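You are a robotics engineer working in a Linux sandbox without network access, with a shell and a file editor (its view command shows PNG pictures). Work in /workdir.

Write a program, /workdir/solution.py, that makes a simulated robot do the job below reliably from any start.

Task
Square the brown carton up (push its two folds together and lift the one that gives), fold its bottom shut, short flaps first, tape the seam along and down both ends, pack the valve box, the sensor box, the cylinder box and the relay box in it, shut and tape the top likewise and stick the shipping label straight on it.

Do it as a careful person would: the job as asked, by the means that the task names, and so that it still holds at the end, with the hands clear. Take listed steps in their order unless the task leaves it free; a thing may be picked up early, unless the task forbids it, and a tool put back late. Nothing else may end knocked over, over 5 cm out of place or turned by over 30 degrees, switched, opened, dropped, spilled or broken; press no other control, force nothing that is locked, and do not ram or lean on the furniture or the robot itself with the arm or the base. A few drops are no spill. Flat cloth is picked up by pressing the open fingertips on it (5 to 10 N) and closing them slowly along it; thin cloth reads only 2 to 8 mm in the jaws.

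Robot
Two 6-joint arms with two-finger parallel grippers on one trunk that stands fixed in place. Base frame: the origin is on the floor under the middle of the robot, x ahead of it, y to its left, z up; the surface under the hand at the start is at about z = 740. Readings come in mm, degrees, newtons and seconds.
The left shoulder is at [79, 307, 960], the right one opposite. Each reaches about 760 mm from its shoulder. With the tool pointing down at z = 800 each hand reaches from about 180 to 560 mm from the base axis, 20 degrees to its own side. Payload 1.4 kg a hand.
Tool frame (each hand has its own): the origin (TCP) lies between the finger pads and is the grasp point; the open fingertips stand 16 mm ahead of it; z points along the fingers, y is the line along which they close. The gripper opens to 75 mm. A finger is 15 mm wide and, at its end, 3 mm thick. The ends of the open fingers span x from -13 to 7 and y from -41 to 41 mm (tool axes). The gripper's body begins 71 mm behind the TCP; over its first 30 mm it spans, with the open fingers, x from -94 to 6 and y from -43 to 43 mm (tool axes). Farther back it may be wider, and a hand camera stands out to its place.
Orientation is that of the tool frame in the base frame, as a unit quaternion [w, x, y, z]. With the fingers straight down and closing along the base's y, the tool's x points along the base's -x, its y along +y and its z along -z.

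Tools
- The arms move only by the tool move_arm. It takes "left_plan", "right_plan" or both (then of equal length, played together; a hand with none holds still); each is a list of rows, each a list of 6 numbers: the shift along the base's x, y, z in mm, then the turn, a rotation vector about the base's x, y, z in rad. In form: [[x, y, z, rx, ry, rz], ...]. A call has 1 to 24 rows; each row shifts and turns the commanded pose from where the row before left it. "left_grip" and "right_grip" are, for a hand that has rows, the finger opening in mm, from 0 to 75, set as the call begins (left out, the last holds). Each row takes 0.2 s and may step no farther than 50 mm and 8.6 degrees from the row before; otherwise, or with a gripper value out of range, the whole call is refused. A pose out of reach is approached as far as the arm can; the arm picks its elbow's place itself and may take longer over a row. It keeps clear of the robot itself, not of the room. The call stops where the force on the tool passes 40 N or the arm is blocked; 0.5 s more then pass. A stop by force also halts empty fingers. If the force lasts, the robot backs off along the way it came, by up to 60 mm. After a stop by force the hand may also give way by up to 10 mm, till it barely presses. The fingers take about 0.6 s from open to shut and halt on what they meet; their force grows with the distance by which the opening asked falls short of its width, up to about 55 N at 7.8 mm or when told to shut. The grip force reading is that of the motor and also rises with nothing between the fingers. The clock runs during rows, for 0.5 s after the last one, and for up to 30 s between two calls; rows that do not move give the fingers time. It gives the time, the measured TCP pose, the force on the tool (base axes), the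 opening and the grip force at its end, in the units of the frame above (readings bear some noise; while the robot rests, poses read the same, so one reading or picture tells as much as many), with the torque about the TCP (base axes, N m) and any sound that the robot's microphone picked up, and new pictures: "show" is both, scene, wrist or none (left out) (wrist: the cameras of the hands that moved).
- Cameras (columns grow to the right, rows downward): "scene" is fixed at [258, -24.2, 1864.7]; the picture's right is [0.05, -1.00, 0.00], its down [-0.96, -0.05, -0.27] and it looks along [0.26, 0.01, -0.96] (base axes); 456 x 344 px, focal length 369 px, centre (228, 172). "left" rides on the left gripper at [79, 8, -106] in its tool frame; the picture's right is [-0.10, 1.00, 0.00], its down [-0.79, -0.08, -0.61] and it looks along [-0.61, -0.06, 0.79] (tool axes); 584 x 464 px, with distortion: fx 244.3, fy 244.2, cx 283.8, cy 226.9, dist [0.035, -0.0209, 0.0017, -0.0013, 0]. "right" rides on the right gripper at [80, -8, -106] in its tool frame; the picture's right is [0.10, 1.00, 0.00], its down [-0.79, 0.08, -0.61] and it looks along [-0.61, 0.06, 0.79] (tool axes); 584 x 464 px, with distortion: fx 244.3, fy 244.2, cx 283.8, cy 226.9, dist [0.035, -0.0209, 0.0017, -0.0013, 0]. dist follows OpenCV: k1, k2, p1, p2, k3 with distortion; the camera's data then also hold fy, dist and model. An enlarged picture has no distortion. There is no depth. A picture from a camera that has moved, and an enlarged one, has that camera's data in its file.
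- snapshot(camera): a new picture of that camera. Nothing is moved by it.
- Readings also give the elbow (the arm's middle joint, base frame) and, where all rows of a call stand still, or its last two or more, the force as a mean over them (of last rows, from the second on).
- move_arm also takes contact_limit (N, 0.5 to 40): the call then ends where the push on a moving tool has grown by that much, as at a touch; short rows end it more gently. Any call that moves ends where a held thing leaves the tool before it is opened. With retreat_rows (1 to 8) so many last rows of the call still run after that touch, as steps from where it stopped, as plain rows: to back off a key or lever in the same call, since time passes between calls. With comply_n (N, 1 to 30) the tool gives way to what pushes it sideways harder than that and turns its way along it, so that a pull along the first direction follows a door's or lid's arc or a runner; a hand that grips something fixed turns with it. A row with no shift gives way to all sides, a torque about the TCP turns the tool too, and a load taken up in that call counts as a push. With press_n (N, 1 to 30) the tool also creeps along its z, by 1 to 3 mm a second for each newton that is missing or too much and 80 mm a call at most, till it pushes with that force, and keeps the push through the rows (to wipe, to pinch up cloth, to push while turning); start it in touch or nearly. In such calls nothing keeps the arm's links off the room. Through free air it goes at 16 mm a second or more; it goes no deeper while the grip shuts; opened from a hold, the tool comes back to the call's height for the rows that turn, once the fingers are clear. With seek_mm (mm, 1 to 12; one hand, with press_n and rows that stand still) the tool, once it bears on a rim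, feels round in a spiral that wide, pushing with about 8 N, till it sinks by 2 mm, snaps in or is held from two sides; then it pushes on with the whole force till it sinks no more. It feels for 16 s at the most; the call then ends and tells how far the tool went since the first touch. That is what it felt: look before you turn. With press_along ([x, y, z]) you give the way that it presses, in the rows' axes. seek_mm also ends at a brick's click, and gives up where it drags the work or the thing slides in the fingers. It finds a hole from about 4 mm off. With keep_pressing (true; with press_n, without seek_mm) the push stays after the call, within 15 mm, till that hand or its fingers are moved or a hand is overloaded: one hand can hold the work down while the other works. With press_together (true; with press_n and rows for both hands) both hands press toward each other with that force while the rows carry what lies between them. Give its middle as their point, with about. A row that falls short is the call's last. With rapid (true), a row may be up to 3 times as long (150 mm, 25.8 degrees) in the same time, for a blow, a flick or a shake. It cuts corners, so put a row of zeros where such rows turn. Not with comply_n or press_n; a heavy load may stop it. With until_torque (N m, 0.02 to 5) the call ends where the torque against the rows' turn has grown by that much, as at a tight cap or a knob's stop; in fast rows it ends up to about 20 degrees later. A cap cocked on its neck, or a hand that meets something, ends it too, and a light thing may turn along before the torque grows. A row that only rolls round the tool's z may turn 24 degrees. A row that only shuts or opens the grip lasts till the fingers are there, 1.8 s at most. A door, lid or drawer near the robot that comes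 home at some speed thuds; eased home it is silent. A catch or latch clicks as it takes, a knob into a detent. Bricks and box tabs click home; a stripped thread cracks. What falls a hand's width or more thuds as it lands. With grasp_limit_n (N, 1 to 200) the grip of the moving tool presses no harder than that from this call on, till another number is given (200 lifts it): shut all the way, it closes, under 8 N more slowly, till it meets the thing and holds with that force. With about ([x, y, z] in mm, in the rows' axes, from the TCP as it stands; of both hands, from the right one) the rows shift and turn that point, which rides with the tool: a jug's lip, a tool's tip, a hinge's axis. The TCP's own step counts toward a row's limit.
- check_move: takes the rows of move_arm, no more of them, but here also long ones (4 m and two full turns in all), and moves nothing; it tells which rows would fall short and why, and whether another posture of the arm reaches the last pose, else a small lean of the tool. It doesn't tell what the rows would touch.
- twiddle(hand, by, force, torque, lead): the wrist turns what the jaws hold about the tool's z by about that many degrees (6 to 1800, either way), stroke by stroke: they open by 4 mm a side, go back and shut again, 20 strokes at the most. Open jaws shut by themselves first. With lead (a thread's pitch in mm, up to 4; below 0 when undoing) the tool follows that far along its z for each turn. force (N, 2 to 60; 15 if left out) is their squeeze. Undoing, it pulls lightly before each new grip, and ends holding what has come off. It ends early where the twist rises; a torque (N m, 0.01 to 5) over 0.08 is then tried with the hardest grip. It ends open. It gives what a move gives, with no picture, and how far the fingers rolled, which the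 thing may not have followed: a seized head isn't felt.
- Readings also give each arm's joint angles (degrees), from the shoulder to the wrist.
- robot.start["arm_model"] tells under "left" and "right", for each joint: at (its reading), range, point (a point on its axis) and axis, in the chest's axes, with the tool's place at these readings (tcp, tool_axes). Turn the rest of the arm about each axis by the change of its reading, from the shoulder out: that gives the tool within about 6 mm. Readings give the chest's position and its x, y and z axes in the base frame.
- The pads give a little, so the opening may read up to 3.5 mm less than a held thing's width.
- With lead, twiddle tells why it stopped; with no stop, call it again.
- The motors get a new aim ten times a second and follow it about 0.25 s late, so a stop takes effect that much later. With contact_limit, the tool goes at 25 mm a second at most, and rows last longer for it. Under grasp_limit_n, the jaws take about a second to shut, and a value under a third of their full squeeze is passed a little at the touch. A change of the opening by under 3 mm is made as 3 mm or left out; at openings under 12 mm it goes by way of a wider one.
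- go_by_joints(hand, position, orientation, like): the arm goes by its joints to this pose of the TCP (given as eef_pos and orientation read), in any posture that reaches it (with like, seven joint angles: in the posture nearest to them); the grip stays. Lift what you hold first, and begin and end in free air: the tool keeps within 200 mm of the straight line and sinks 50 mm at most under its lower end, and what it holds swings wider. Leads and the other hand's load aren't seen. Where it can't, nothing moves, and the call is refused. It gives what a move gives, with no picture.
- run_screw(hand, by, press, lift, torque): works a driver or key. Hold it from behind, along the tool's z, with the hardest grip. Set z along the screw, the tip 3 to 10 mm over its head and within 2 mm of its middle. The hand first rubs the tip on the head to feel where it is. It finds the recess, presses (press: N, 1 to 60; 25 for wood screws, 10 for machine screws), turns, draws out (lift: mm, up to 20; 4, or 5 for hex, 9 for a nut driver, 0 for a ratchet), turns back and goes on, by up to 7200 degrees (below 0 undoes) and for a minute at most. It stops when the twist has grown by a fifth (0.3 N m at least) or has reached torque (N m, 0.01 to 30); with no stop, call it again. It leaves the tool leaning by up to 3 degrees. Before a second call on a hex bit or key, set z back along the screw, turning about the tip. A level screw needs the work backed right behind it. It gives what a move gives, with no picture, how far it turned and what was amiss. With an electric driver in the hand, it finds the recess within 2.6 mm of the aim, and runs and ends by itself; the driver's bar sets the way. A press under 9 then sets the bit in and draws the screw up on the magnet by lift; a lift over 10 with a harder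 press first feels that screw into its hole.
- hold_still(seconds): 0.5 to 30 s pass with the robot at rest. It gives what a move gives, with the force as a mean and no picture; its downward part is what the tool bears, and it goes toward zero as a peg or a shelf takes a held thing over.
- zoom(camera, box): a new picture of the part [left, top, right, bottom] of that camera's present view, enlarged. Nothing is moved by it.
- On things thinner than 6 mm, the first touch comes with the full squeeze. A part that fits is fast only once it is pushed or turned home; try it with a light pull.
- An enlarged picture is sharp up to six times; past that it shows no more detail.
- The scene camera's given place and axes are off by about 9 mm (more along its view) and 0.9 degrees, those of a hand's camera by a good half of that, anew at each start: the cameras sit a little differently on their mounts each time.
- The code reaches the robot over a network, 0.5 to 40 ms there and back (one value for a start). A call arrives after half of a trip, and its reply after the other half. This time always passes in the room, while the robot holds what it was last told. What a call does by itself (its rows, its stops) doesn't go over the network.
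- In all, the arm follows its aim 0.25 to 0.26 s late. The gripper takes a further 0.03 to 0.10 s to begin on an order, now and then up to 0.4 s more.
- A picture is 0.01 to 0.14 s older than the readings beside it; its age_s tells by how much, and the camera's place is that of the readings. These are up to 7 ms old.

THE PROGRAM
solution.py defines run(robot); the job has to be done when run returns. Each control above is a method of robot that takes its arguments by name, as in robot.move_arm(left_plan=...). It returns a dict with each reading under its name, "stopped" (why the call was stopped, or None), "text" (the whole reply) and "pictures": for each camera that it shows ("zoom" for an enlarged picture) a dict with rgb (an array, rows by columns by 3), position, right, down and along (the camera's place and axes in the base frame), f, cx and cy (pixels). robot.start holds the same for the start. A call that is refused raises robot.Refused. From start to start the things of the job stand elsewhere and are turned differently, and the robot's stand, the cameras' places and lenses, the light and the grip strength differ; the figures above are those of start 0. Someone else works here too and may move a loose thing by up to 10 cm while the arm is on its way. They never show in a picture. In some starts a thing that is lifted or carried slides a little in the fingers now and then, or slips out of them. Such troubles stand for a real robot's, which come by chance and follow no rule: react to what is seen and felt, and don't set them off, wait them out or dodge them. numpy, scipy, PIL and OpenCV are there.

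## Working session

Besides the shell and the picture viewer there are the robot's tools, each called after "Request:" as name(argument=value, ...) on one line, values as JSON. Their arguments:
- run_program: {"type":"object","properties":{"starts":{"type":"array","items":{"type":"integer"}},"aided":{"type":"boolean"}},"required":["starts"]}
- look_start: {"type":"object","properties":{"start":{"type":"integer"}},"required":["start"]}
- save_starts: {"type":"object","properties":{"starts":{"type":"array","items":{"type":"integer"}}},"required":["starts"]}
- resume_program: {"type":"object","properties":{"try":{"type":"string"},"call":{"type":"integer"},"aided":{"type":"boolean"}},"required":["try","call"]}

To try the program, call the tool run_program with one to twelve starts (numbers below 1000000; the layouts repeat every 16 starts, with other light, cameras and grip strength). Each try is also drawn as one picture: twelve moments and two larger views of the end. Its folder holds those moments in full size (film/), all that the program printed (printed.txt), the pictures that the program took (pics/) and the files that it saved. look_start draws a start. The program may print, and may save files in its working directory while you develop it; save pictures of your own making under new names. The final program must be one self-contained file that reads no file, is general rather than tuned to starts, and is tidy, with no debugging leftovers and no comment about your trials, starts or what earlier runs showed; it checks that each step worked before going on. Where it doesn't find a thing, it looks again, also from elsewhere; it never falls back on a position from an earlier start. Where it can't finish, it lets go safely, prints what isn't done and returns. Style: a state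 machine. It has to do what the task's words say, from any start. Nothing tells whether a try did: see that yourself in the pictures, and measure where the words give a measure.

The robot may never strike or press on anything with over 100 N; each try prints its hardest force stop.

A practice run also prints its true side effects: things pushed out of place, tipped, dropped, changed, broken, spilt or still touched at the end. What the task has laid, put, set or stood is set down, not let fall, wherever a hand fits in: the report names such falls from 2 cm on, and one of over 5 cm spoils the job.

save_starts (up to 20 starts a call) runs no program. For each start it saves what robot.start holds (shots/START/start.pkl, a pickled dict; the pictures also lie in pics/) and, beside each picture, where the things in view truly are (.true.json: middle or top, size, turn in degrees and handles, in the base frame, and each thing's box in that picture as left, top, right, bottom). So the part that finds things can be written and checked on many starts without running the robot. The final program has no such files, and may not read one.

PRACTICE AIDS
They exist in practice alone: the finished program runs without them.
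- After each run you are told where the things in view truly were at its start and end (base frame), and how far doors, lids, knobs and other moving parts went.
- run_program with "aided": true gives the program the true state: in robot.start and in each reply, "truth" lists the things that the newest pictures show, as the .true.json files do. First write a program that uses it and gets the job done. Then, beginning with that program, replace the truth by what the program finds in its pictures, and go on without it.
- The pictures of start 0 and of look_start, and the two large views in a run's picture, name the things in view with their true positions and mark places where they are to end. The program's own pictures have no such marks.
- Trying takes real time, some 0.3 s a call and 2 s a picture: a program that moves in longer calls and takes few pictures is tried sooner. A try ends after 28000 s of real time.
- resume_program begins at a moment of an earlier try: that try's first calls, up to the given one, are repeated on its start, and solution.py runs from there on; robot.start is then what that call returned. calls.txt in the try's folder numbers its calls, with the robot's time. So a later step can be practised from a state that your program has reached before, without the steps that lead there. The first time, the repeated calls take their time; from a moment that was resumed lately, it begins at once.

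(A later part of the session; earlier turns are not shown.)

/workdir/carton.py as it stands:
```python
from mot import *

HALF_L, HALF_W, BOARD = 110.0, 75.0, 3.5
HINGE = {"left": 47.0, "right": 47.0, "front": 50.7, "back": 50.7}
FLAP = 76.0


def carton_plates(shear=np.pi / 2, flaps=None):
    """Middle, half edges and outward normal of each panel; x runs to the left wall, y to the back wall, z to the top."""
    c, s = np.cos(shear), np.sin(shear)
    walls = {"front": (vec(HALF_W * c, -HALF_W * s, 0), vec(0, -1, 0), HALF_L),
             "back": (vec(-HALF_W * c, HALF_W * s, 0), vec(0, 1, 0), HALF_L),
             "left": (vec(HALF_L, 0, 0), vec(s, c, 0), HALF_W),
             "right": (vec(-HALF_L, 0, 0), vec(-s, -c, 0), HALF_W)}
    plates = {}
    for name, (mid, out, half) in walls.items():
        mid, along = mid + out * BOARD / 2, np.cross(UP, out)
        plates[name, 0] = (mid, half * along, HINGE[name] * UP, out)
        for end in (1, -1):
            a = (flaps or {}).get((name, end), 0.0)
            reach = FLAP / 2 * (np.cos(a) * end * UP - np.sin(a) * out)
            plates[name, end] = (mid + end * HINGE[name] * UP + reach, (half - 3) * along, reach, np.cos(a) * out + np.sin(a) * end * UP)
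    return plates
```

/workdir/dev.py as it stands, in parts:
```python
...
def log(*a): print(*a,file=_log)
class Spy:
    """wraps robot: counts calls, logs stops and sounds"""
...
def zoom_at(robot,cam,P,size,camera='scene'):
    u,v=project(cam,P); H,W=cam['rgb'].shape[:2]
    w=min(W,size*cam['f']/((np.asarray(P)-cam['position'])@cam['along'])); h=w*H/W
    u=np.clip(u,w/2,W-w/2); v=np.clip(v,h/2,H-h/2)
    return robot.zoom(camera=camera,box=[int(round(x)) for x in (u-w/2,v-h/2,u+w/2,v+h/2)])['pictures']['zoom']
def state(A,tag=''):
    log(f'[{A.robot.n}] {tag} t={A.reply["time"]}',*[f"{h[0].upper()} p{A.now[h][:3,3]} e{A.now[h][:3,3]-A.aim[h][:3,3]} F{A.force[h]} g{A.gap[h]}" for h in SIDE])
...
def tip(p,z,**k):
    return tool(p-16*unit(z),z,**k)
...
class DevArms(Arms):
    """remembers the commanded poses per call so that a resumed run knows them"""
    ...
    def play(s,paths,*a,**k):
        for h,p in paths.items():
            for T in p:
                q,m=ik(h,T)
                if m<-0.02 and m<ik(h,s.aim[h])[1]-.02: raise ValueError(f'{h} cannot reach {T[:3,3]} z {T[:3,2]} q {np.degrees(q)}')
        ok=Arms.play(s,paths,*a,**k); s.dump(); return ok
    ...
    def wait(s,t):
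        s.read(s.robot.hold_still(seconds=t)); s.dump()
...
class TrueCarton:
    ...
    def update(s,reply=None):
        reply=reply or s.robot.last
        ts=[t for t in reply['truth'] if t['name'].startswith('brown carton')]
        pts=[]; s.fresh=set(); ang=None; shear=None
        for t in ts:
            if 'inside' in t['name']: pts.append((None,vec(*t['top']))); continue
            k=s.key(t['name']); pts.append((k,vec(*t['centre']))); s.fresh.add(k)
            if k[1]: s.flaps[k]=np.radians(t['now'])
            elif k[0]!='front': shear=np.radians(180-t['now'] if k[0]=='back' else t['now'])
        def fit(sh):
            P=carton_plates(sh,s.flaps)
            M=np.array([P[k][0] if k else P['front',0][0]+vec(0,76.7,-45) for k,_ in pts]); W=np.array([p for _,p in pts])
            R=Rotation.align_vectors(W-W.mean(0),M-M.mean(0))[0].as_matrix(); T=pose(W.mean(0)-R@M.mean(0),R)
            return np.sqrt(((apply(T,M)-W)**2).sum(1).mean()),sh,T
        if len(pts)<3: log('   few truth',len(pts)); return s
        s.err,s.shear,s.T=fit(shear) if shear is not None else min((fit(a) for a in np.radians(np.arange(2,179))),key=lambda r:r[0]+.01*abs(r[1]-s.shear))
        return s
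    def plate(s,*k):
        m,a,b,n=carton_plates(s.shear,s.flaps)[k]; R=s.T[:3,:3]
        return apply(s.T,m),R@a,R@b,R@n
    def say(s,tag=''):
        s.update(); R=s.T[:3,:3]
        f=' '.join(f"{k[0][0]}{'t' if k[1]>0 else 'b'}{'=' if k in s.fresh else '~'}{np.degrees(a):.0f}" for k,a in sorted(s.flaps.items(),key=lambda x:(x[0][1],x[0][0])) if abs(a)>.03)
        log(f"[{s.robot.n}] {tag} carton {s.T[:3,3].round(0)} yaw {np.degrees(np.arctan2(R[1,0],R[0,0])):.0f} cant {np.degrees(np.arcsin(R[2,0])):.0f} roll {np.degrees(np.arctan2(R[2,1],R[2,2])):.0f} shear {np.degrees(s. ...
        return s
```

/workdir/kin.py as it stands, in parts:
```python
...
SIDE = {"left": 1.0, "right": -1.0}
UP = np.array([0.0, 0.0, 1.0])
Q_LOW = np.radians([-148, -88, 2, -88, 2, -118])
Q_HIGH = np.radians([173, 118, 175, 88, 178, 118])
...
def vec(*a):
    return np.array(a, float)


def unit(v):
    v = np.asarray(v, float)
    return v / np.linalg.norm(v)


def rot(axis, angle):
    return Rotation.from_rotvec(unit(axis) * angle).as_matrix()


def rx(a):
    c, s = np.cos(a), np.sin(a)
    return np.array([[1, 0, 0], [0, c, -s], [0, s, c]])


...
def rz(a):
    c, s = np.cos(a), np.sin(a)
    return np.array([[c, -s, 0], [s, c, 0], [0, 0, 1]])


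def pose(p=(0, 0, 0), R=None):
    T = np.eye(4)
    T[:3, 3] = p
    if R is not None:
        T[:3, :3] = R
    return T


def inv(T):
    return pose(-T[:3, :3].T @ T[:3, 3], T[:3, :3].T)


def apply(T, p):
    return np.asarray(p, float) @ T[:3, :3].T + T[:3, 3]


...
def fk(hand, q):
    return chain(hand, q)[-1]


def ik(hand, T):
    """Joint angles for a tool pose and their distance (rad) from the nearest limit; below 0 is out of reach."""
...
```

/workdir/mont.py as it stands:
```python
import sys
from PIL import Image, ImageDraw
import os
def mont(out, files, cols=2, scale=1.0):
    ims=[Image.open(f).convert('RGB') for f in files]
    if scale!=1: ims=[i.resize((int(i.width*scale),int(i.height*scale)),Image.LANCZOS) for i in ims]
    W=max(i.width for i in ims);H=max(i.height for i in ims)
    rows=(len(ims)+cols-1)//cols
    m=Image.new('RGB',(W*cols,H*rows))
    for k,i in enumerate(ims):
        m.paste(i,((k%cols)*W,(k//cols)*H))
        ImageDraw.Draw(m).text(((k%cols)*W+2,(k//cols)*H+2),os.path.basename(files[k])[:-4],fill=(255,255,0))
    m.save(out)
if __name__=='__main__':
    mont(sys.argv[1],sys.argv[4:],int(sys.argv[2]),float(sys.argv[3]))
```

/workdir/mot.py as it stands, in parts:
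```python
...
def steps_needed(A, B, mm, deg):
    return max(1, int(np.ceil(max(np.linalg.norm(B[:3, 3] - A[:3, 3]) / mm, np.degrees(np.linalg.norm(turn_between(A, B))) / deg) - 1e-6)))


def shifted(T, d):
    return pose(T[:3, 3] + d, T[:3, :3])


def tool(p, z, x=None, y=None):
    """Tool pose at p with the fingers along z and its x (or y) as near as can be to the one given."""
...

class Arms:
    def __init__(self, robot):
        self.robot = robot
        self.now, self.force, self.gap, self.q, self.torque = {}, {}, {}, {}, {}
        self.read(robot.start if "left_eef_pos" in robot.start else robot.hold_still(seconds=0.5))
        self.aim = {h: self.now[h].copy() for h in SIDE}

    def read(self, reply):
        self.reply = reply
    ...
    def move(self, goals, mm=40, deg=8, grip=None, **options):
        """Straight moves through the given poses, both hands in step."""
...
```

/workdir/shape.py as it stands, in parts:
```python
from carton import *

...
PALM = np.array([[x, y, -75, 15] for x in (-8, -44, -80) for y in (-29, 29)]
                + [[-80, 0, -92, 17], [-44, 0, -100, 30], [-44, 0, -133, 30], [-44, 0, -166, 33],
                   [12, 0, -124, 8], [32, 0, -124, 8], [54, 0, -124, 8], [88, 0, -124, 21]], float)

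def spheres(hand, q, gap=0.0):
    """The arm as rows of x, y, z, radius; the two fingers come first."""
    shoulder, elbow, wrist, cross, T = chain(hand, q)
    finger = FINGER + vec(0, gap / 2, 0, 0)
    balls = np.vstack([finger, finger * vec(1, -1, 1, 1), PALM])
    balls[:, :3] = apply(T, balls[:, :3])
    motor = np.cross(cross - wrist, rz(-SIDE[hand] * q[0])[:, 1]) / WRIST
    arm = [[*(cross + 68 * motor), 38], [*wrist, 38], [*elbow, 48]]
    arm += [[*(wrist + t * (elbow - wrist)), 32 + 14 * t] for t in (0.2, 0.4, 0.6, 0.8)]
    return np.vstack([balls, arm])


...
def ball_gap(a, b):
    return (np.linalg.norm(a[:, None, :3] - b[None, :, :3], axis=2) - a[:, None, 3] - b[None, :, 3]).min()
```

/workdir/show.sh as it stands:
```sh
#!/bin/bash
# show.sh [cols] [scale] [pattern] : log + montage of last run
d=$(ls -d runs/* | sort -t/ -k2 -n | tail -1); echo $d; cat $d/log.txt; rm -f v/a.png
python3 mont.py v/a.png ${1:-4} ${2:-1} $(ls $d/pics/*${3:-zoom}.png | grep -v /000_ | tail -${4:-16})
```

```bash
cd /workdir && cat > plan.py <<'E'
from shape import *

TABLE = 740.0
rad = np.radians
OTHER = {"left": "right", "right": "left"}


class Trouble(Exception):
    """A step did not work."""


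class Room:
    """The things that the arms keep clear of, as boxes."""

    def __init__(self):
        self.blocks, self.held = {}, {}
        self.put("table", pose((700, 0, TABLE - 100)), vec(500, 1500, 100))
        self.put("chest", pose((0, 0, 680)), vec(155, 450, 200))

    def put(self, name, T, half):
        self.blocks[name] = (T, half)
        self.packed = None

    def drop(self, name):
        self.blocks = {k: v for k, v in self.blocks.items() if not k.startswith(name)}
        self.packed = None

    def put_carton(self, T, shear, flaps):
        for (wall, end), (mid, a, b, n) in carton_plates(shear, flaps).items():
            half = vec(np.linalg.norm(a), np.linalg.norm(b), BOARD / 2)
            self.put(f"carton {wall} {end}", T @ tool(mid, n, x=a), half)

    def balls(self, hand, q, gap):
        balls = spheres(hand, q, gap)
        if hand in self.held:
            load = self.held[hand]
            balls = np.vstack([balls, np.column_stack([apply(fk(hand, q), load[:, :3]), load[:, 3]])])
        return balls

    def gap(self, balls, touch=(), ignore=()):
        """Least distance of the balls from the room; the fingers may touch what is named in touch."""
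        if self.packed is None:
            self.packed = [np.array(v) for v in zip(*self.blocks.values())]
        T, half = self.packed
        d = np.abs((balls[None, :, :3] - T[:, None, :3, 3]) @ T[:, :3, :3]) - half[:, None]
        gaps = np.linalg.norm(np.maximum(d, 0), axis=2) + np.minimum(d.max(2), 0) - balls[:, 3]
        for k, name in enumerate(self.blocks):
            if name.startswith(ignore):
                gaps[k] = np.inf
            elif name.startswith(touch):
                gaps[k, :TIPS] = np.inf
        self.nearest = (list(self.blocks)[gaps.min(1).argmin()], gaps.min(0).argmin())
        return gaps.min()


class Mover:
    """Chooses and drives paths that are in reach and clear of the room and of the other arm."""

    def __init__(self, arms, room):
        self.arms, self.room, self.dice = arms, room, np.random.default_rng(0)

    def standing(self, hand):
        return self.room.balls(hand, self.arms.q[hand], self.arms.gap[hand])

    def slack(self, paths, gap=0.0, touch=(), ignore=(), enough=-np.inf, alone=False):
        """Least room (mm) along paths of tool poses; a degree short of a joint's limit counts as 2 mm."""
        least = np.inf
        joints = {}
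        for hand, path in paths.items():
            joints[hand] = []
            for T in path:
                q, margin = ik(hand, T)
                joints[hand].append(q)
                least = min(least, 2 * np.degrees(margin) - (30 if margin < 0 else 0))
                if least < enough:
                    return least
        rest = [] if alone else [self.standing(h) for h in SIDE if h not in paths]
        for k in range(max(len(p) for p in paths.values())):
            both = [self.room.balls(h, qs[min(k, len(qs) - 1)], gap[h] if isinstance(gap, dict) else gap) for h, qs in joints.items()]
            least = min(least, *(self.room.gap(b, touch, ignore) for b in both))
            if len(both + rest) == 2:
                least = min(least, ball_gap(*both, *rest) - 10)
            if least < enough:
                break
        return least

    def best(self, options, make, plenty=20.0, need=0.0, **checks):
        """The (cost, ...) option whose paths, from make, have the most room less its cost."""
        top, chosen, room = -np.inf, None, -np.inf
        for cost, *option in sorted(options, key=lambda o: o[0]):
            if plenty - cost <= top:
                break
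            slack = self.slack(make(*option), enough=max(top + cost, need), **checks)
            if slack >= need and min(slack, plenty) - cost > top:
                top, chosen, room = min(slack, plenty) - cost, option, slack
        if chosen is None:
            raise Trouble("no clear way for the arm")
        self.note = (chosen, round(room))
        return chosen

    def route(self, hand, T, gap, ignore=()):
        """Joint waypoints from where the hand is to the pose T."""
        other = self.standing(OTHER[hand])
        qa, qb = ik(hand, self.arms.aim[hand])[0], ik(hand, T)[0]

        def room_at(q):
            balls = self.room.balls(hand, q, gap)
            return min(self.room.gap(balls, ignore=ignore), ball_gap(balls, other) - 10), balls[:, :3]

        ends = [room_at(qa), room_at(qb)]

        def clear(p, q):
            n = int(np.abs((q - p) * SWEEP).sum() / 25) + 2
            for t in self.dice.permutation(np.linspace(0, 1, n + 1)):
                room, centres = room_at(p + t * (q - p))
                near = (min(r, 25) - 3 + 0.15 * np.linalg.norm(centres[0] - c[0]) for r, c in ends)
                if room < min(25, *near):
                    return False
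            return True

        def length(way):
            return np.linalg.norm(np.diff([qa, *way, qb], axis=0) * SWEEP, axis=1).sum()

        def around(q, spread):
            A = fk(hand, q)
            p = A[:3, 3] + self.dice.normal(0, spread / 2, 3) + self.dice.uniform(0, spread) * UP - self.dice.uniform(0, spread) * A[:3, 2]
            found = ik(hand, pose(p, A[:3, :3]))[0] + self.dice.normal(0, spread / 500, 6) * vec(0, 0, 0, 1, 1, 1)
            return np.clip(found, Q_LOW + vec(0.1, 0.1, 0.5, 0.1, 0.15, 0.1), Q_HIGH - 0.15)

        if clear(qa, qb):
            return [qa, qb]
        for spread in (50, 100, 160, 240, 320):
            ways = [[around(qa + t * (qb - qa), spread)] for t in self.dice.uniform(0, 1, 25)]
            ways += [[around(qa, spread), around(qb, spread)] for _ in range(45)]
            for way in sorted(ways, key=length):
                way = [qa, *way, qb]
                if all(clear(p, q) for p, q in zip(way, way[1:])):
                    return way
        raise Trouble(f"no clear route for the {hand} arm")

    def travel(self, hand, T, opening=None, ignore=(), pace=1.0):
        gap = max(self.arms.gap[hand], opening or 0)
        way = self.route(hand, T, gap, ignore)
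        path = [T for p, q in zip(way, way[1:]) for T in joint_steps(hand, p, q, pace)]
        if not self.arms.play({hand: path}, None if opening is None else {hand: opening}):
            raise Trouble(f"the {hand} arm was stopped on its way")
E
python3 - <<'E'
s=open('/workdir/shape.py').read()
s=s.replace("""    balls = np.vstack([finger, finger * vec(1, -1, 1, 1), PALM])""","""    balls = np.vstack([np.hstack([finger, finger * vec(1, -1, 1, 1)]).reshape(-1, 4), PALM])""")
s=s.replace("\n\ndef spheres","TIPS = 12\n\n\ndef spheres")
open('/workdir/shape.py','w').write(s)
s=open('/workdir/mot.py').read()
s=s.replace("class Arms:",'''SWEEP = vec(450, 450, 400, 250, 180, 120)


def joint_steps(hand, qa, qb, pace=1.0):
    """Tool poses, a row apart, along a straight line in the joints."""
    n = steps_needed(fk(hand, qa), fk(hand, qb), 45 * pace, 8 * pace)
    while True:
        path = [fk(hand, qa + (qb - qa) * i / n) for i in range(n + 1)]
        if all(steps_needed(a, b, 47 * pace, 8.3 * pace) == 1 for a, b in zip(path, path[1:])):
            return path[1:]
        n += 1 + n // 8


class Arms:''')
s+='''
    def settle(self, goals, tries=2, within=2.0):
        """Takes out what the soft joints fall short of the goals, in free air."""
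        for _ in range(tries):
            off = {h: T for h, T in goals.items() if np.linalg.norm(T[:3, 3] - self.now[h][:3, 3]) > within}
            if off:
                self.move({h: fk(h, ik(h, self.aim[h])[0] + 0.85 * (ik(h, T)[0] - self.q[h])) for h, T in off.items()})
'''
open('/workdir/mot.py','w').write(s)
s=open('/workdir/dev.py').read()
s=s.replace("from carton import *","from plan import *")
s+='''
def true_room(room,robot,C=None):
    for n,t in robot.truth.items():
        if n.endswith(' box') or n=='label feeder':
            room.put(n,pose(t['centre'],rz(rad(t['yaw']))),vec(*t['size'])/2)
    if C: room.put_carton(C.T,C.shear,C.flaps)
def setup(robot):
    robot=Spy(robot); A=DevArms(robot); cam=robot.snapshot(camera='scene')['pictures']['scene']
    C=TrueCarton(robot).say(); room=Room(); true_room(room,robot,C); M=Mover(A,room)
    C.room=room
    return robot,A,cam,C,room,M
'''
s=s.replace("        return s\n    def plate","        if hasattr(s,'room'): true_room(s.room,s.robot,s)\n        return s\n    def plate")
open('/workdir/dev.py','w').write(s)
E
cat > solution.py <<'E'
import sys; sys.path.insert(0,'/workdir')
from dev import *
def run(robot):
    robot,A,cam,C,room,M=setup(robot)
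    def shot(): zoom_at(robot,cam,vec(410,-80,900),480)
    m,a,b,n=C.plate('back',-1); e=-unit(b); l=C.T[:3,0]
    def grip(skew,dn):
        R=rot(l,rad(dn)); z=np.cos(rad(skew))*e-np.sin(rad(skew))*l
        T=tool(m+b+16*e+10*l,R@z,x=R@(l+e))
        return {'left':[shifted(T,-50*R@e),T]}
    M.travel('right',tool(vec(380,-420,1000),vec(.5,0,-1),x=vec(-1,0,0)))
    o=M.best([(dn+abs(sk-45)*.2,sk,dn) for sk in (35,45,55,62) for dn in (0,5,10,15)],grip,gap=40,touch=('carton back -1',)); log(M.note)
    pre,T=grip(*o)['left']
    M.travel('left',pre,40); A.settle({'left':pre},1)
    A.move({'left':shifted(A.aim['left'],T[:3,3]-pre[:3,3])},mm=15); C.say('in'); state(A)
    A.grip('left',0); C.say('pinched'); assert A.gap['left']>1.5
    C0=C.T; rel=inv(C.T)@grip(o[0],0)['left'][1]
    goal=vec(410,-80); yaw0=np.arctan2(C0[1,0],C0[0,0])
    def at(t,up):
        r=np.pi/2*(1+t)
        p=vec(*(C0[:2,3]+t*(goal-C0[:2,3])),740+up+76*np.sin(r)-127*np.cos(r))
        return pose(p,rz(yaw0+t*(rad(120)-yaw0))@rx(r))@rel
    A.move({'left':[at(t,12) for t in np.linspace(0.2,1,9)]},mm=20,deg=5); C.say('up'); state(A)
    A.move({'left':at(1,-5)},mm=8); C.say('down'); state(A)
    A.grip('left',30); C.say('open')
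    A.move({'left':shifted(A.aim['left']@pose(vec(0,0,-40)),vec(0,0,40))},mm=15); C.say('free'); shot()
    # short flaps
    c=C.T[:3,3].copy(); d=unit(C.T[:3,0]*vec(1,1,0)); n=np.cross(UP,d); top=c[2]+47
    def L(s,h,t=45): return tip(vec(*c[:2],top+h)+s*d,-np.sin(rad(t))*d-np.cos(rad(t))*UP,x=d)
    def R(s,h,t=45): return tip(vec(*c[:2],top+h)-s*d,np.sin(rad(t))*d-np.cos(rad(t))*UP-.5*n,x=n)
    M.travel('left',L(145,55),0); M.travel('right',R(145,55),0); A.settle({'left':L(145,55),'right':R(145,55)},1); C.say('ready')
    for f in (0,15,30,45,60,75,90,105,120):
        f=rad(f)
        s,h=112-55*np.sin(f)+5*np.cos(f),55*np.cos(f)+5*np.sin(f)
        g={'left':[L(s,h,50-f*4)],'right':[R(s,h,45-f*8)]}
        A.move(g,mm=8); C.say(f'{np.degrees(f):.0f} slack {M.slack(g,ignore=("carton left","carton right")):.0f}')
    shot(); state(A)
    A.move({'left':[L(70,60),L(150,110)],'right':[R(70,60),R(150,110)]},mm=12); A.wait(2); C.say('released'); shot()
E
```

```text
(no output)
```

Request:
resume_program(try="027_start5", call=30, aided=true)

```text
start 5: the program crashed; ended at 72 s after 25 calls; force stops 0; side effects: pk carton left bottom is still touched; pk carton right bottom is still touched; picture: runs/030_start5/film.png
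truly, at the start (base frame, mm): brown carton middle [420.0, -105.0, 742.0], turned -90.0 degrees; valve box middle [462.0, 112.0, 758.0], turned 30.0 degrees; brown carton inside top [375.0, -105.0, 818.0], turned -90.0 degrees; sensor box middle [295.0, 196.0, 754.0], turned 174.0 degrees; cylinder box middle [303.0, 260.0, 756.0], turned 0.0 degrees; relay box middle [389.0, 335.0, 757.0], turned -121.0 degrees; shipping label middle [565.0, 110.0, 815.0], turned -90.0 degrees; brown carton left bottom flap middle [335.0, -70.0, 748.0], turned to 0.0 degrees (shut 90.0, open 0.0); brown carton front bottom flap middle [331.0, -105.0, 742.0], turned to 0.0 degrees (shut 90.0, open 0.0); brown carton left wall middle [420.0, -70.0, 748.0], turned to 2.0 degrees (shut 90.0, open 0.0); brown carton back bottom flap middle [331.0, -255.0, 751.0], turned to 0.0 degrees (shut 90.0, open 0.0); brown carton left top flap middle [505.0, -70.0, 748.0], turned to 0.0 degrees (shut 90.0, open 0.0); brown carton front top flap middle [509.0, -105.0, 742.0], turned to 0.0 degrees (shut 90.0, open 0.0); brown carton back wall middle [420.0, -255.0, 751.0], turned to 178.0 degrees (shut 90.0, open 0.0); label feeder middle [596.0, 110.0, 777.0], turned -90.0 degrees; brown carton back top flap middle [509.0, -255.0, 751.0], turned to 0.0 degrees (shut 90.0, open 0.0)
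truly, at the end (base frame, mm): brown carton middle [361.0, -134.0, 866.0], turned -60.0 degrees; valve box middle [468.0, 103.0, 758.0], turned 42.0 degrees; brown carton inside top [427.0, -96.0, 911.0], turned -60.0 degrees; sensor box middle [295.0, 196.0, 754.0], turned 174.0 degrees; cylinder box middle [303.0, 260.0, 756.0], turned 0.0 degrees; relay box middle [389.0, 335.0, 757.0], turned -121.0 degrees; shipping label middle [565.0, 110.0, 815.0], turned -90.0 degrees; brown carton left bottom flap middle [391.0, -35.0, 914.0], turned to 88.0 degrees (shut 90.0, open 0.0); brown carton right bottom flap middle [467.0, -162.0, 909.0], turned to 96.3 degrees (shut 90.0, open 0.0); brown carton right wall middle [485.0, -196.0, 866.0], turned to 87.4 degrees (shut 90.0, open 0.0); brown carton left wall middle [373.0, -1.0, 866.0], turned to 87.4 degrees (shut 90.0, open 0.0); brown carton front bottom flap middle [360.0, -134.0, 955.0], turned to -1.4 degrees (shut 90.0, open 0.0); brown carton back bottom flap middle [498.0, -63.0, 955.0], turned to -1.5 degrees (shut 90.0, open 0.0); brown carton back wall middle [497.0, -63.0, 866.0], turned to 92.6 degrees (shut 90.0, open 0.0); brown carton right top flap middle [484.0, -196.0, 781.0], turned to -0.0 degrees (shut 90.0, open 0.0); brown carton left top flap middle [374.0, -2.0, 781.0], turned to 1.0 degrees (shut 90.0, open 0.0)
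truly, parts that move: brown carton left bottom flap turns from 90 (shut) to 0 (open) degrees: 0 at the start, 0 to 88 on the way, 88 at the end; brown carton front bottom flap turns from 90 (shut) to 0 (open) degrees: 0 at the start, -8.2 to 0.7 on the way, -1.4 at the end; brown carton left wall turns from 90 (shut) to 0 (open) degrees: 2 at the start, 2 to 87.5 on the way, 87.4 at the end; brown carton back bottom flap turns from 90 (shut) to 0 (open) degrees: 0 at the start, -12 to 2 on the way, -1.5 at the end; brown carton left top flap turns from 90 (shut) to 0 (open) degrees: 0 at the start, 0 to 1.3 on the way, 1 at the end; brown carton front top flap turns from 90 (shut) to 0 (open) degrees: 0 at the start, -0.3 to 1.5 on the way, -0.3 at the end; brown carton back wall turns from 90 (shut) to 0 (open) degrees: 178 at the start, 92.5 to 178 on the way, 92.6 at the end; brown carton back top flap turns from 90 (shut) to 0 (open) degrees: 0 at the start, 0 to 12.1 on the way, 5.8 at the end
Traceback (most recent call last):
  File "solution.py", line 38, in run
    A.move({'left':[L(70,60),L(150,110)],'right':[R(70,60),R(150,110)]},mm=12); A.wait(2); C.say('released'); shot()
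    ~~~~~~^^^^^^^^^^^^^^^^^^^^^^^^^^^^^^^^^^^^^^^^^^^^^^^^^^^^^^^^^^^^^^^^^^^^
  File "/workdir/mot.py", line 89, in move
    return self.play(paths, grip, **options)
           ~~~~~~~~~^^^^^^^^^^^^^^^^^^^^^^^^
  File "/workdir/dev.py", line 72, in play
    if m<-0.02 and m<ik(h,s.aim[h])[1]-.02: raise ValueError(f'{h} cannot reach {T[:3,3]} z {T[:3,2]} q {np.degrees(q)}')
                                            ^^^^^^^^^^^^^^^^^^^^^^^^^^^^^^^^^^^^^^^^^^^^^^^^^^^^^^^^^^^^^^^^^^^^^^^^^^^^^
ValueError: right cannot reach [ 478.5 -222.7 1027.1] z [ 0.1  0.8 -0.6] q [ -5.5  45.5  40.9  93.6  39.2 -24.1]
```

```bash
cd /workdir && ./show.sh 3 1.2 zoom 6
```

```text
runs/030_start5
resumed 0.3999999999998991 /workdir/runs/027_start5/aims.pkl
[1]  carton [ 421. -153.  815.] yaw 90 cant 0 roll 90 shear 72 
([45, 15], 1)
[6] in carton [ 421. -153.  815.] yaw 90 cant 0 roll 90 shear 72 
[6]  t=49.4 L p[ 305.8 -162.7  882.8] e[-2.1  2.2  0.2] F[-2.6  2.6  2.8] g40.0 R p[ 379.5 -418.7  997.8] e[-0.5  1.3 -2.2] F[ 3.6 -2.6  0.6] g0.0
[7] pinched carton [ 421. -155.  817.] yaw 90 cant -3 roll 90 shear 63 bb=-12
[8] up carton [413. -87. 871.] yaw 120 cant -1 roll 177 shear 70 
[8]  t=55.1 L p[476.8 -56.9 996.1] e[-1.4  0.8  6.1] F[0.3 0.  0.9] g2.6 R p[ 379.4 -418.6  997.8] e[-0.6  1.4 -2.2] F[ 3.3 -2.3  1.7] g0.0
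[9] down carton [410. -89. 866.] yaw 120 cant -0 roll -180 shear 70 bb=2
[9]  t=56.2 L p[478.1 -57.4 986.9] e[-0.1  0.3 13.9] F[ 5.9 -3.4  8.9] g2.6 R p[ 379.3 -418.6  997.8] e[-0.7  1.4 -2.2] F[ 2.5 -2.   0.9] g0.0
[10] open carton [410. -89. 866.] yaw 120 cant -0 roll 180 shear 70 
[11] free carton [410. -89. 866.] yaw 120 cant 0 roll 180 shear 70 
[15] ready carton [410. -89. 866.] yaw 120 cant -0 roll 180 shear 70 
[16] 0 slack 29 carton [410. -89. 866.] yaw 120 cant 0 roll 180 shear 70 
[17] 15 slack 39 carton [412. -92. 866.] yaw 120 cant -0 roll 180 shear 72 lb=6 rb=4
[18] 30 slack 44 carton [414. -92. 866.] yaw 120 cant 0 roll -180 shear 73 fb=-2 lb=16 rb=9
[19] 45 slack 37 carton [417. -92. 866.] yaw 120 cant -0 roll -180 shear 74 bb=-2 fb=-6 lb=27 rb=15
[20] 60 slack 34 carton [419. -92. 866.] yaw 120 cant -0 roll -180 shear 75 bb=-5 fb=-8 lb=36 rb=28
[21] 75 slack 34 carton [424. -96. 866.] yaw 120 cant 0 roll -180 shear 79 bb=-7 fb=-7 lb=44 rb=44
[22] 90 slack 18 carton [428. -98. 866.] yaw 120 cant 0 roll -180 shear 83 bb=-8 fb=-6 lb=53 rb=58 bt=10
[23] 105 slack 7 carton [ 432. -100.  866.] yaw 120 cant -0 roll -180 shear 86 bb=-5 fb=-4 lb=64 rb=70 bt=12
[24] 120 slack -2 carton [429. -99. 866.] yaw 120 cant -0 roll 180 shear 88 lb=87 rb=96 bt=6
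[25]  t=72.0 L p[386.7 -36.1 932.1] e[ 12.4 -10.3  30.1] F[-1.9  4.2  5.5] g0.0 R p[ 458.1 -157.2  925.5] e[20.  -5.3 22.9] F[ 0.6 -1.3  5.5] g0.0
```

View /workdir/v/a.png

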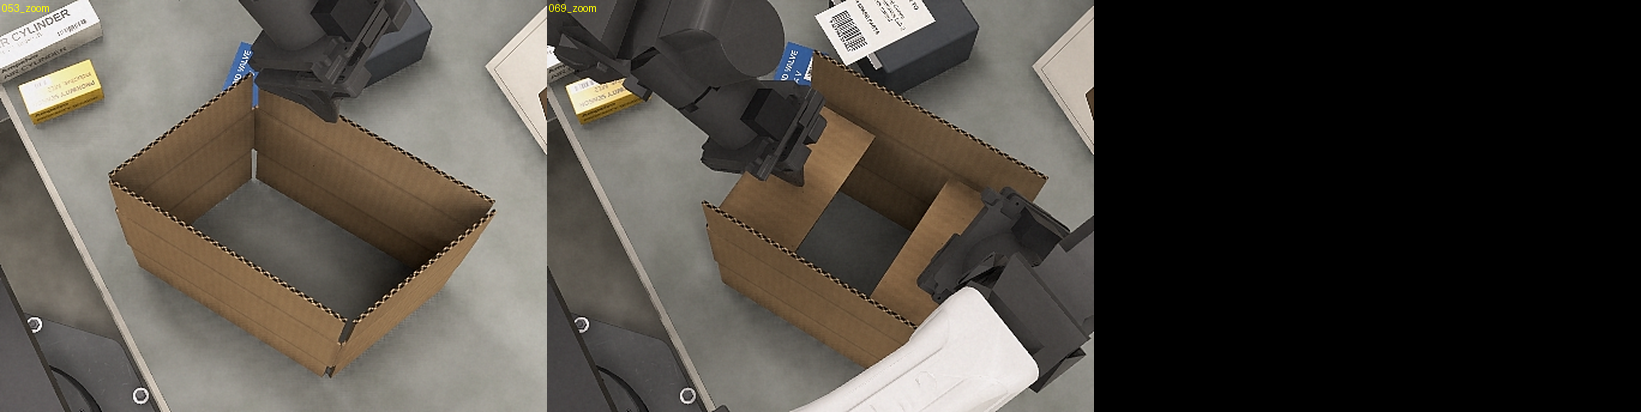

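```bash
cd /workdir; ls
```

```text
__pycache__
carton.py
dev.py
exp1.py
k0.py
kin.py
lay.py
log.txt
mont.py
mot.py
pics
plan.py
rect.py
runs
shape.py
shots
show.sh
solution.py
start0
t.py
v
```

```bash
cd /workdir; cat kin.py mot.py carton.py shape.py
```

```text
import numpy as np
from scipy.spatial.transform import Rotation

SIDE = {"left": 1.0, "right": -1.0}
UP = np.array([0.0, 0.0, 1.0])
Q_LOW = np.radians([-148, -88, 2, -88, 2, -118])
Q_HIGH = np.radians([173, 118, 175, 88, 178, 118])
UPPER, FORE, FORE_BEND, WRIST = 264.0, np.hypot(245, 60), np.arctan2(60, 245), 74.0
TCP_OFFSET = np.array([44.0, 0.0, 166.3])
TOOL_AT_ZERO = np.array([[0.0, 0, 1], [0, 1, 0], [-1, 0, 0]])


def vec(*a):
    return np.array(a, float)


def unit(v):
    v = np.asarray(v, float)
    return v / np.linalg.norm(v)


def rot(axis, angle):
    return Rotation.from_rotvec(unit(axis) * angle).as_matrix()


def rx(a):
    c, s = np.cos(a), np.sin(a)
    return np.array([[1, 0, 0], [0, c, -s], [0, s, c]])


def ry(a):
    c, s = np.cos(a), np.sin(a)
    return np.array([[c, 0, s], [0, 1, 0], [-s, 0, c]])


def rz(a):
    c, s = np.cos(a), np.sin(a)
    return np.array([[c, -s, 0], [s, c, 0], [0, 0, 1]])


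def pose(p=(0, 0, 0), R=None):
    T = np.eye(4)
    T[:3, 3] = p
    if R is not None:
        T[:3, :3] = R
    return T


def inv(T):
    return pose(-T[:3, :3].T @ T[:3, 3], T[:3, :3].T)


def apply(T, p):
    return np.asarray(p, float) @ T[:3, :3].T + T[:3, 3]


def turn_between(A, B):
    return Rotation.from_matrix(B[:3, :3] @ A[:3, :3].T).as_rotvec()


def chain(hand, q):
    """Shoulder, elbow, two wrist points and the tool pose for six joint angles."""
    s = SIDE[hand]
    R = rz(-s * q[0])
    shoulder = vec(60, 300 * s, 960) + 20 * R[:, 0]
    R = R @ ry(q[1])
    elbow = shoulder + UPPER * R[:, 2]
    R = R @ ry(q[2] - np.pi / 2)
    wrist = elbow + R @ vec(245, 0, 60)
    R = R @ ry(q[3])
    cross = wrist + WRIST * R[:, 0]
    R = R @ rz(s * (q[4] - np.pi / 2)) @ rx(-s * q[5]) @ TOOL_AT_ZERO
    return shoulder, elbow, wrist, cross, pose(cross + R @ TCP_OFFSET, R)


def fk(hand, q):
    return chain(hand, q)[-1]


def ik(hand, T):
    """Joint angles for a tool pose and their distance (rad) from the nearest limit; below 0 is out of reach."""
    s = SIDE[hand]
    w = T[:3, 3] - T[:3, :3] @ TCP_OFFSET - vec(60, 300 * s, 960)
    swing = np.arctan2(w[1], w[0])
    M = rz(-swing) @ T[:3, :3] @ TOOL_AT_ZERO.T
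    pitch = np.arctan2(-M[2, 0], M[0, 0])
    if pitch < -np.pi / 2:
        pitch += 2 * np.pi
    yaw = np.arcsin(np.clip(M[1, 0], -1, 1))
    roll = np.arctan2(-M[1, 2], M[1, 1])
    r = np.hypot(w[0], w[1]) - 20 - WRIST * np.cos(pitch)
    z = w[2] + WRIST * np.sin(pitch)
    c = (r * r + z * z - UPPER ** 2 - FORE ** 2) / (2 * UPPER * FORE)
    bend = np.arccos(np.clip(c, -1, 1))
    lean = np.arctan2(r, z) - np.arctan2(FORE * np.sin(bend), UPPER + FORE * np.cos(bend))
    elbow = bend + FORE_BEND
    q = vec(-s * swing, lean, elbow, pitch - lean - elbow + np.pi / 2, np.pi / 2 + s * yaw, -s * roll)
    margin = min((q - Q_LOW).min(), (Q_HIGH - q).min(), 0.5 * (bend - 0.25) if c < 1 else 0.875 - c)
    return q, margin


def jacobian(hand, q):
    """Tool motion (m, rad) per radian of each joint."""
    T = fk(hand, q)
    moved = [fk(hand, q + 1e-4 * e) for e in np.eye(6)]
    return np.array([[*(M[:3, 3] - T[:3, 3]) / 1000, *turn_between(T, M)] for M in moved]).T / 1e-4
from kin import *


def blend(A, B, t):
    return pose(A[:3, 3] + t * (B[:3, 3] - A[:3, 3]), Rotation.from_rotvec(t * turn_between(A, B)).as_matrix() @ A[:3, :3])


def steps_needed(A, B, mm, deg):
    return max(1, int(np.ceil(max(np.linalg.norm(B[:3, 3] - A[:3, 3]) / mm, np.degrees(np.linalg.norm(turn_between(A, B))) / deg) - 1e-6)))


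def shifted(T, d):
    return pose(T[:3, 3] + d, T[:3, :3])


def tool(p, z, x=None, y=None):
    """Tool pose at p with the fingers along z and its x (or y) as near as can be to the one given."""
    z = unit(z)
    if x is None:
        x = np.cross(y, z)
    x = unit(x - z * np.dot(x, z))
    return pose(p, np.column_stack([x, np.cross(z, x), z]))


SWEEP = vec(450, 450, 400, 250, 180, 120)


def joint_steps(hand, qa, qb, pace=1.0):
    """Tool poses, a row apart, along a straight line in the joints."""
    n = steps_needed(fk(hand, qa), fk(hand, qb), 45 * pace, 8 * pace)
    while True:
        path = [fk(hand, qa + (qb - qa) * i / n) for i in range(n + 1)]
        if all(steps_needed(a, b, 47 * pace, 8.3 * pace) == 1 for a, b in zip(path, path[1:])):
            return path[1:]
        n += 1 + n // 8


class Arms:
    def __init__(self, robot):
        self.robot = robot
        self.now, self.force, self.gap, self.q, self.torque = {}, {}, {}, {}, {}
        self.read(robot.start if "left_eef_pos" in robot.start else robot.hold_still(seconds=0.5))
        self.aim = {h: self.now[h].copy() for h in SIDE}

    def read(self, reply):
        self.reply = reply
        for h in SIDE:
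            w, x, y, z = reply[h + "_orientation"]
            self.now[h] = pose(reply[h + "_eef_pos"], Rotation.from_quat([x, y, z, w]).as_matrix())
            self.force[h] = vec(*reply[h + "_wrist_force"])
            self.torque[h] = vec(*reply[h + "_ft_torque"])
            self.gap[h] = reply[h + "_opening"]
            self.q[h] = np.radians(np.delete(reply[h + "_joint angles"], 2))

    def play(self, paths, grip=None, **options):
        """Plays lists of tool poses, one row each. Gives False where a call was stopped."""
        n = max(len(p) for p in paths.values())
        paths = {h: list(p) + [p[-1]] * (n - len(p)) for h, p in paths.items()}
        for first in range(0, n, 24):
            call = dict(options)
            for h, path in paths.items():
                rows = []
                for T in path[first:first + 24]:
                    rows.append([float(v) for v in (*(T[:3, 3] - self.aim[h][:3, 3]), *turn_between(self.aim[h], T))])
                    self.aim[h] = T
                call[h + "_plan"] = rows
                if grip and h in grip and first == 0:
                    call[h + "_grip"] = float(grip[h])
            self.read(self.robot.move_arm(**call))
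            stopped = self.reply["stopped"]
            for h in paths:
                if stopped or h + " hand out of reach" in self.reply["text"]:
                    self.aim[h] = self.now[h].copy()
            if stopped or "out of reach" in self.reply["text"]:
                return False
        return True

    def move(self, goals, mm=40, deg=8, grip=None, **options):
        """Straight moves through the given poses, both hands in step."""
        goals = {h: g if isinstance(g, list) else [g] for h, g in goals.items()}
        paths = {h: [] for h in goals}
        last = {h: self.aim[h] for h in goals}
        for k in range(max(len(g) for g in goals.values())):
            nxt = {h: g[min(k, len(g) - 1)] for h, g in goals.items()}
            n = max(steps_needed(last[h], nxt[h], mm, deg) for h in goals)
            for h in goals:
                paths[h] += [blend(last[h], nxt[h], (i + 1) / n) for i in range(n)]
            last = nxt
        return self.play(paths, grip, **options)

    def joint_path(self, hand, T, start=None):
        A = self.aim[hand] if start is None else start
        qa, qb = ik(hand, A)[0], ik(hand, T)[0]
        n = steps_needed(A, T, 45, 8)
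        while True:
            path = [fk(hand, qa + (qb - qa) * (i + 1) / n) for i in range(n)]
            if all(steps_needed(a, b, 48, 8.4) == 1 for a, b in zip([A] + path, path)) or n > 200:
                return path
            n += 1

    def swing(self, goals, grip=None, **options):
        return self.play({h: self.joint_path(h, T) for h, T in goals.items()}, grip, **options)

    def grip(self, hand, opening, **options):
        self.play({hand: [self.aim[hand]]}, {hand: opening}, **options)
        return self.gap[hand]

    def settle(self, goals, tries=2, within=2.0):
        """Takes out what the soft joints fall short of the goals, in free air."""
        for _ in range(tries):
            off = {h: T for h, T in goals.items() if np.linalg.norm(T[:3, 3] - self.now[h][:3, 3]) > within}
            if off:
                self.move({h: fk(h, ik(h, self.aim[h])[0] + 0.85 * (ik(h, T)[0] - self.q[h])) for h, T in off.items()})
from mot import *

HALF_L, HALF_W, BOARD = 110.0, 75.0, 3.5
HINGE = {"left": 47.0, "right": 47.0, "front": 50.7, "back": 50.7}
FLAP = 76.0


def carton_plates(shear=np.pi / 2, flaps=None):
    """Middle, half edges and outward normal of each panel; x runs to the left wall, y to the back wall, z to the top."""
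    c, s = np.cos(shear), np.sin(shear)
    walls = {"front": (vec(HALF_W * c, -HALF_W * s, 0), vec(0, -1, 0), HALF_L),
             "back": (vec(-HALF_W * c, HALF_W * s, 0), vec(0, 1, 0), HALF_L),
             "left": (vec(HALF_L, 0, 0), vec(s, c, 0), HALF_W),
             "right": (vec(-HALF_L, 0, 0), vec(-s, -c, 0), HALF_W)}
    plates = {}
    for name, (mid, out, half) in walls.items():
        mid, along = mid + out * BOARD / 2, np.cross(UP, out)
        plates[name, 0] = (mid, half * along, HINGE[name] * UP, out)
        for end in (1, -1):
            a = (flaps or {}).get((name, end), 0.0)
            reach = FLAP / 2 * (np.cos(a) * end * UP - np.sin(a) * out)
            plates[name, end] = (mid + end * HINGE[name] * UP + reach, (half - 3) * along, reach, np.cos(a) * out + np.sin(a) * end * UP)
    return plates
from carton import *

FINGER = np.array([[1, 2, 12, 4], [-8, 2, 12, 4], [-2, 3, -5, 7], [-20, 3, -5, 7], [-5, 7, -26, 10], [-38, 7, -28, 10],
                   [-10, 13, -52, 15], [-45, 13, -52, 15], [-80, 13, -57, 14]], float)
PALM = np.array([[x, y, -75, 15] for x in (-8, -44, -80) for y in (-29, 29)]
                + [[-80, 0, -92, 17], [-44, 0, -100, 30], [-44, 0, -133, 30], [-44, 0, -166, 33],
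                   [12, 0, -124, 8], [32, 0, -124, 8], [54, 0, -124, 8], [88, 0, -124, 21]], float)
TIPS = 12


def spheres(hand, q, gap=0.0):
    """The arm as rows of x, y, z, radius; the two fingers come first."""
    shoulder, elbow, wrist, cross, T = chain(hand, q)
    finger = FINGER + vec(0, gap / 2, 0, 0)
    balls = np.vstack([np.hstack([finger, finger * vec(1, -1, 1, 1)]).reshape(-1, 4), PALM])
    balls[:, :3] = apply(T, balls[:, :3])
    motor = np.cross(cross - wrist, rz(-SIDE[hand] * q[0])[:, 1]) / WRIST
    arm = [[*(cross + 68 * motor), 38], [*wrist, 38], [*elbow, 48]]
    arm += [[*(wrist + t * (elbow - wrist)), 32 + 14 * t] for t in (0.2, 0.4, 0.6, 0.8)]
    return np.vstack([balls, arm])


def box_gaps(balls, T, half):
    """Distance of each ball from a box with that pose and those half sizes."""
    d = np.abs((balls[:, :3] - T[:3, 3]) @ T[:3, :3]) - half
    return np.linalg.norm(np.maximum(d, 0), axis=1) + np.minimum(d.max(1), 0) - balls[:, 3]


def ball_gap(a, b):
    return (np.linalg.norm(a[:, None, :3] - b[None, :, :3], axis=2) - a[:, None, 3] - b[None, :, 3]).min()
```

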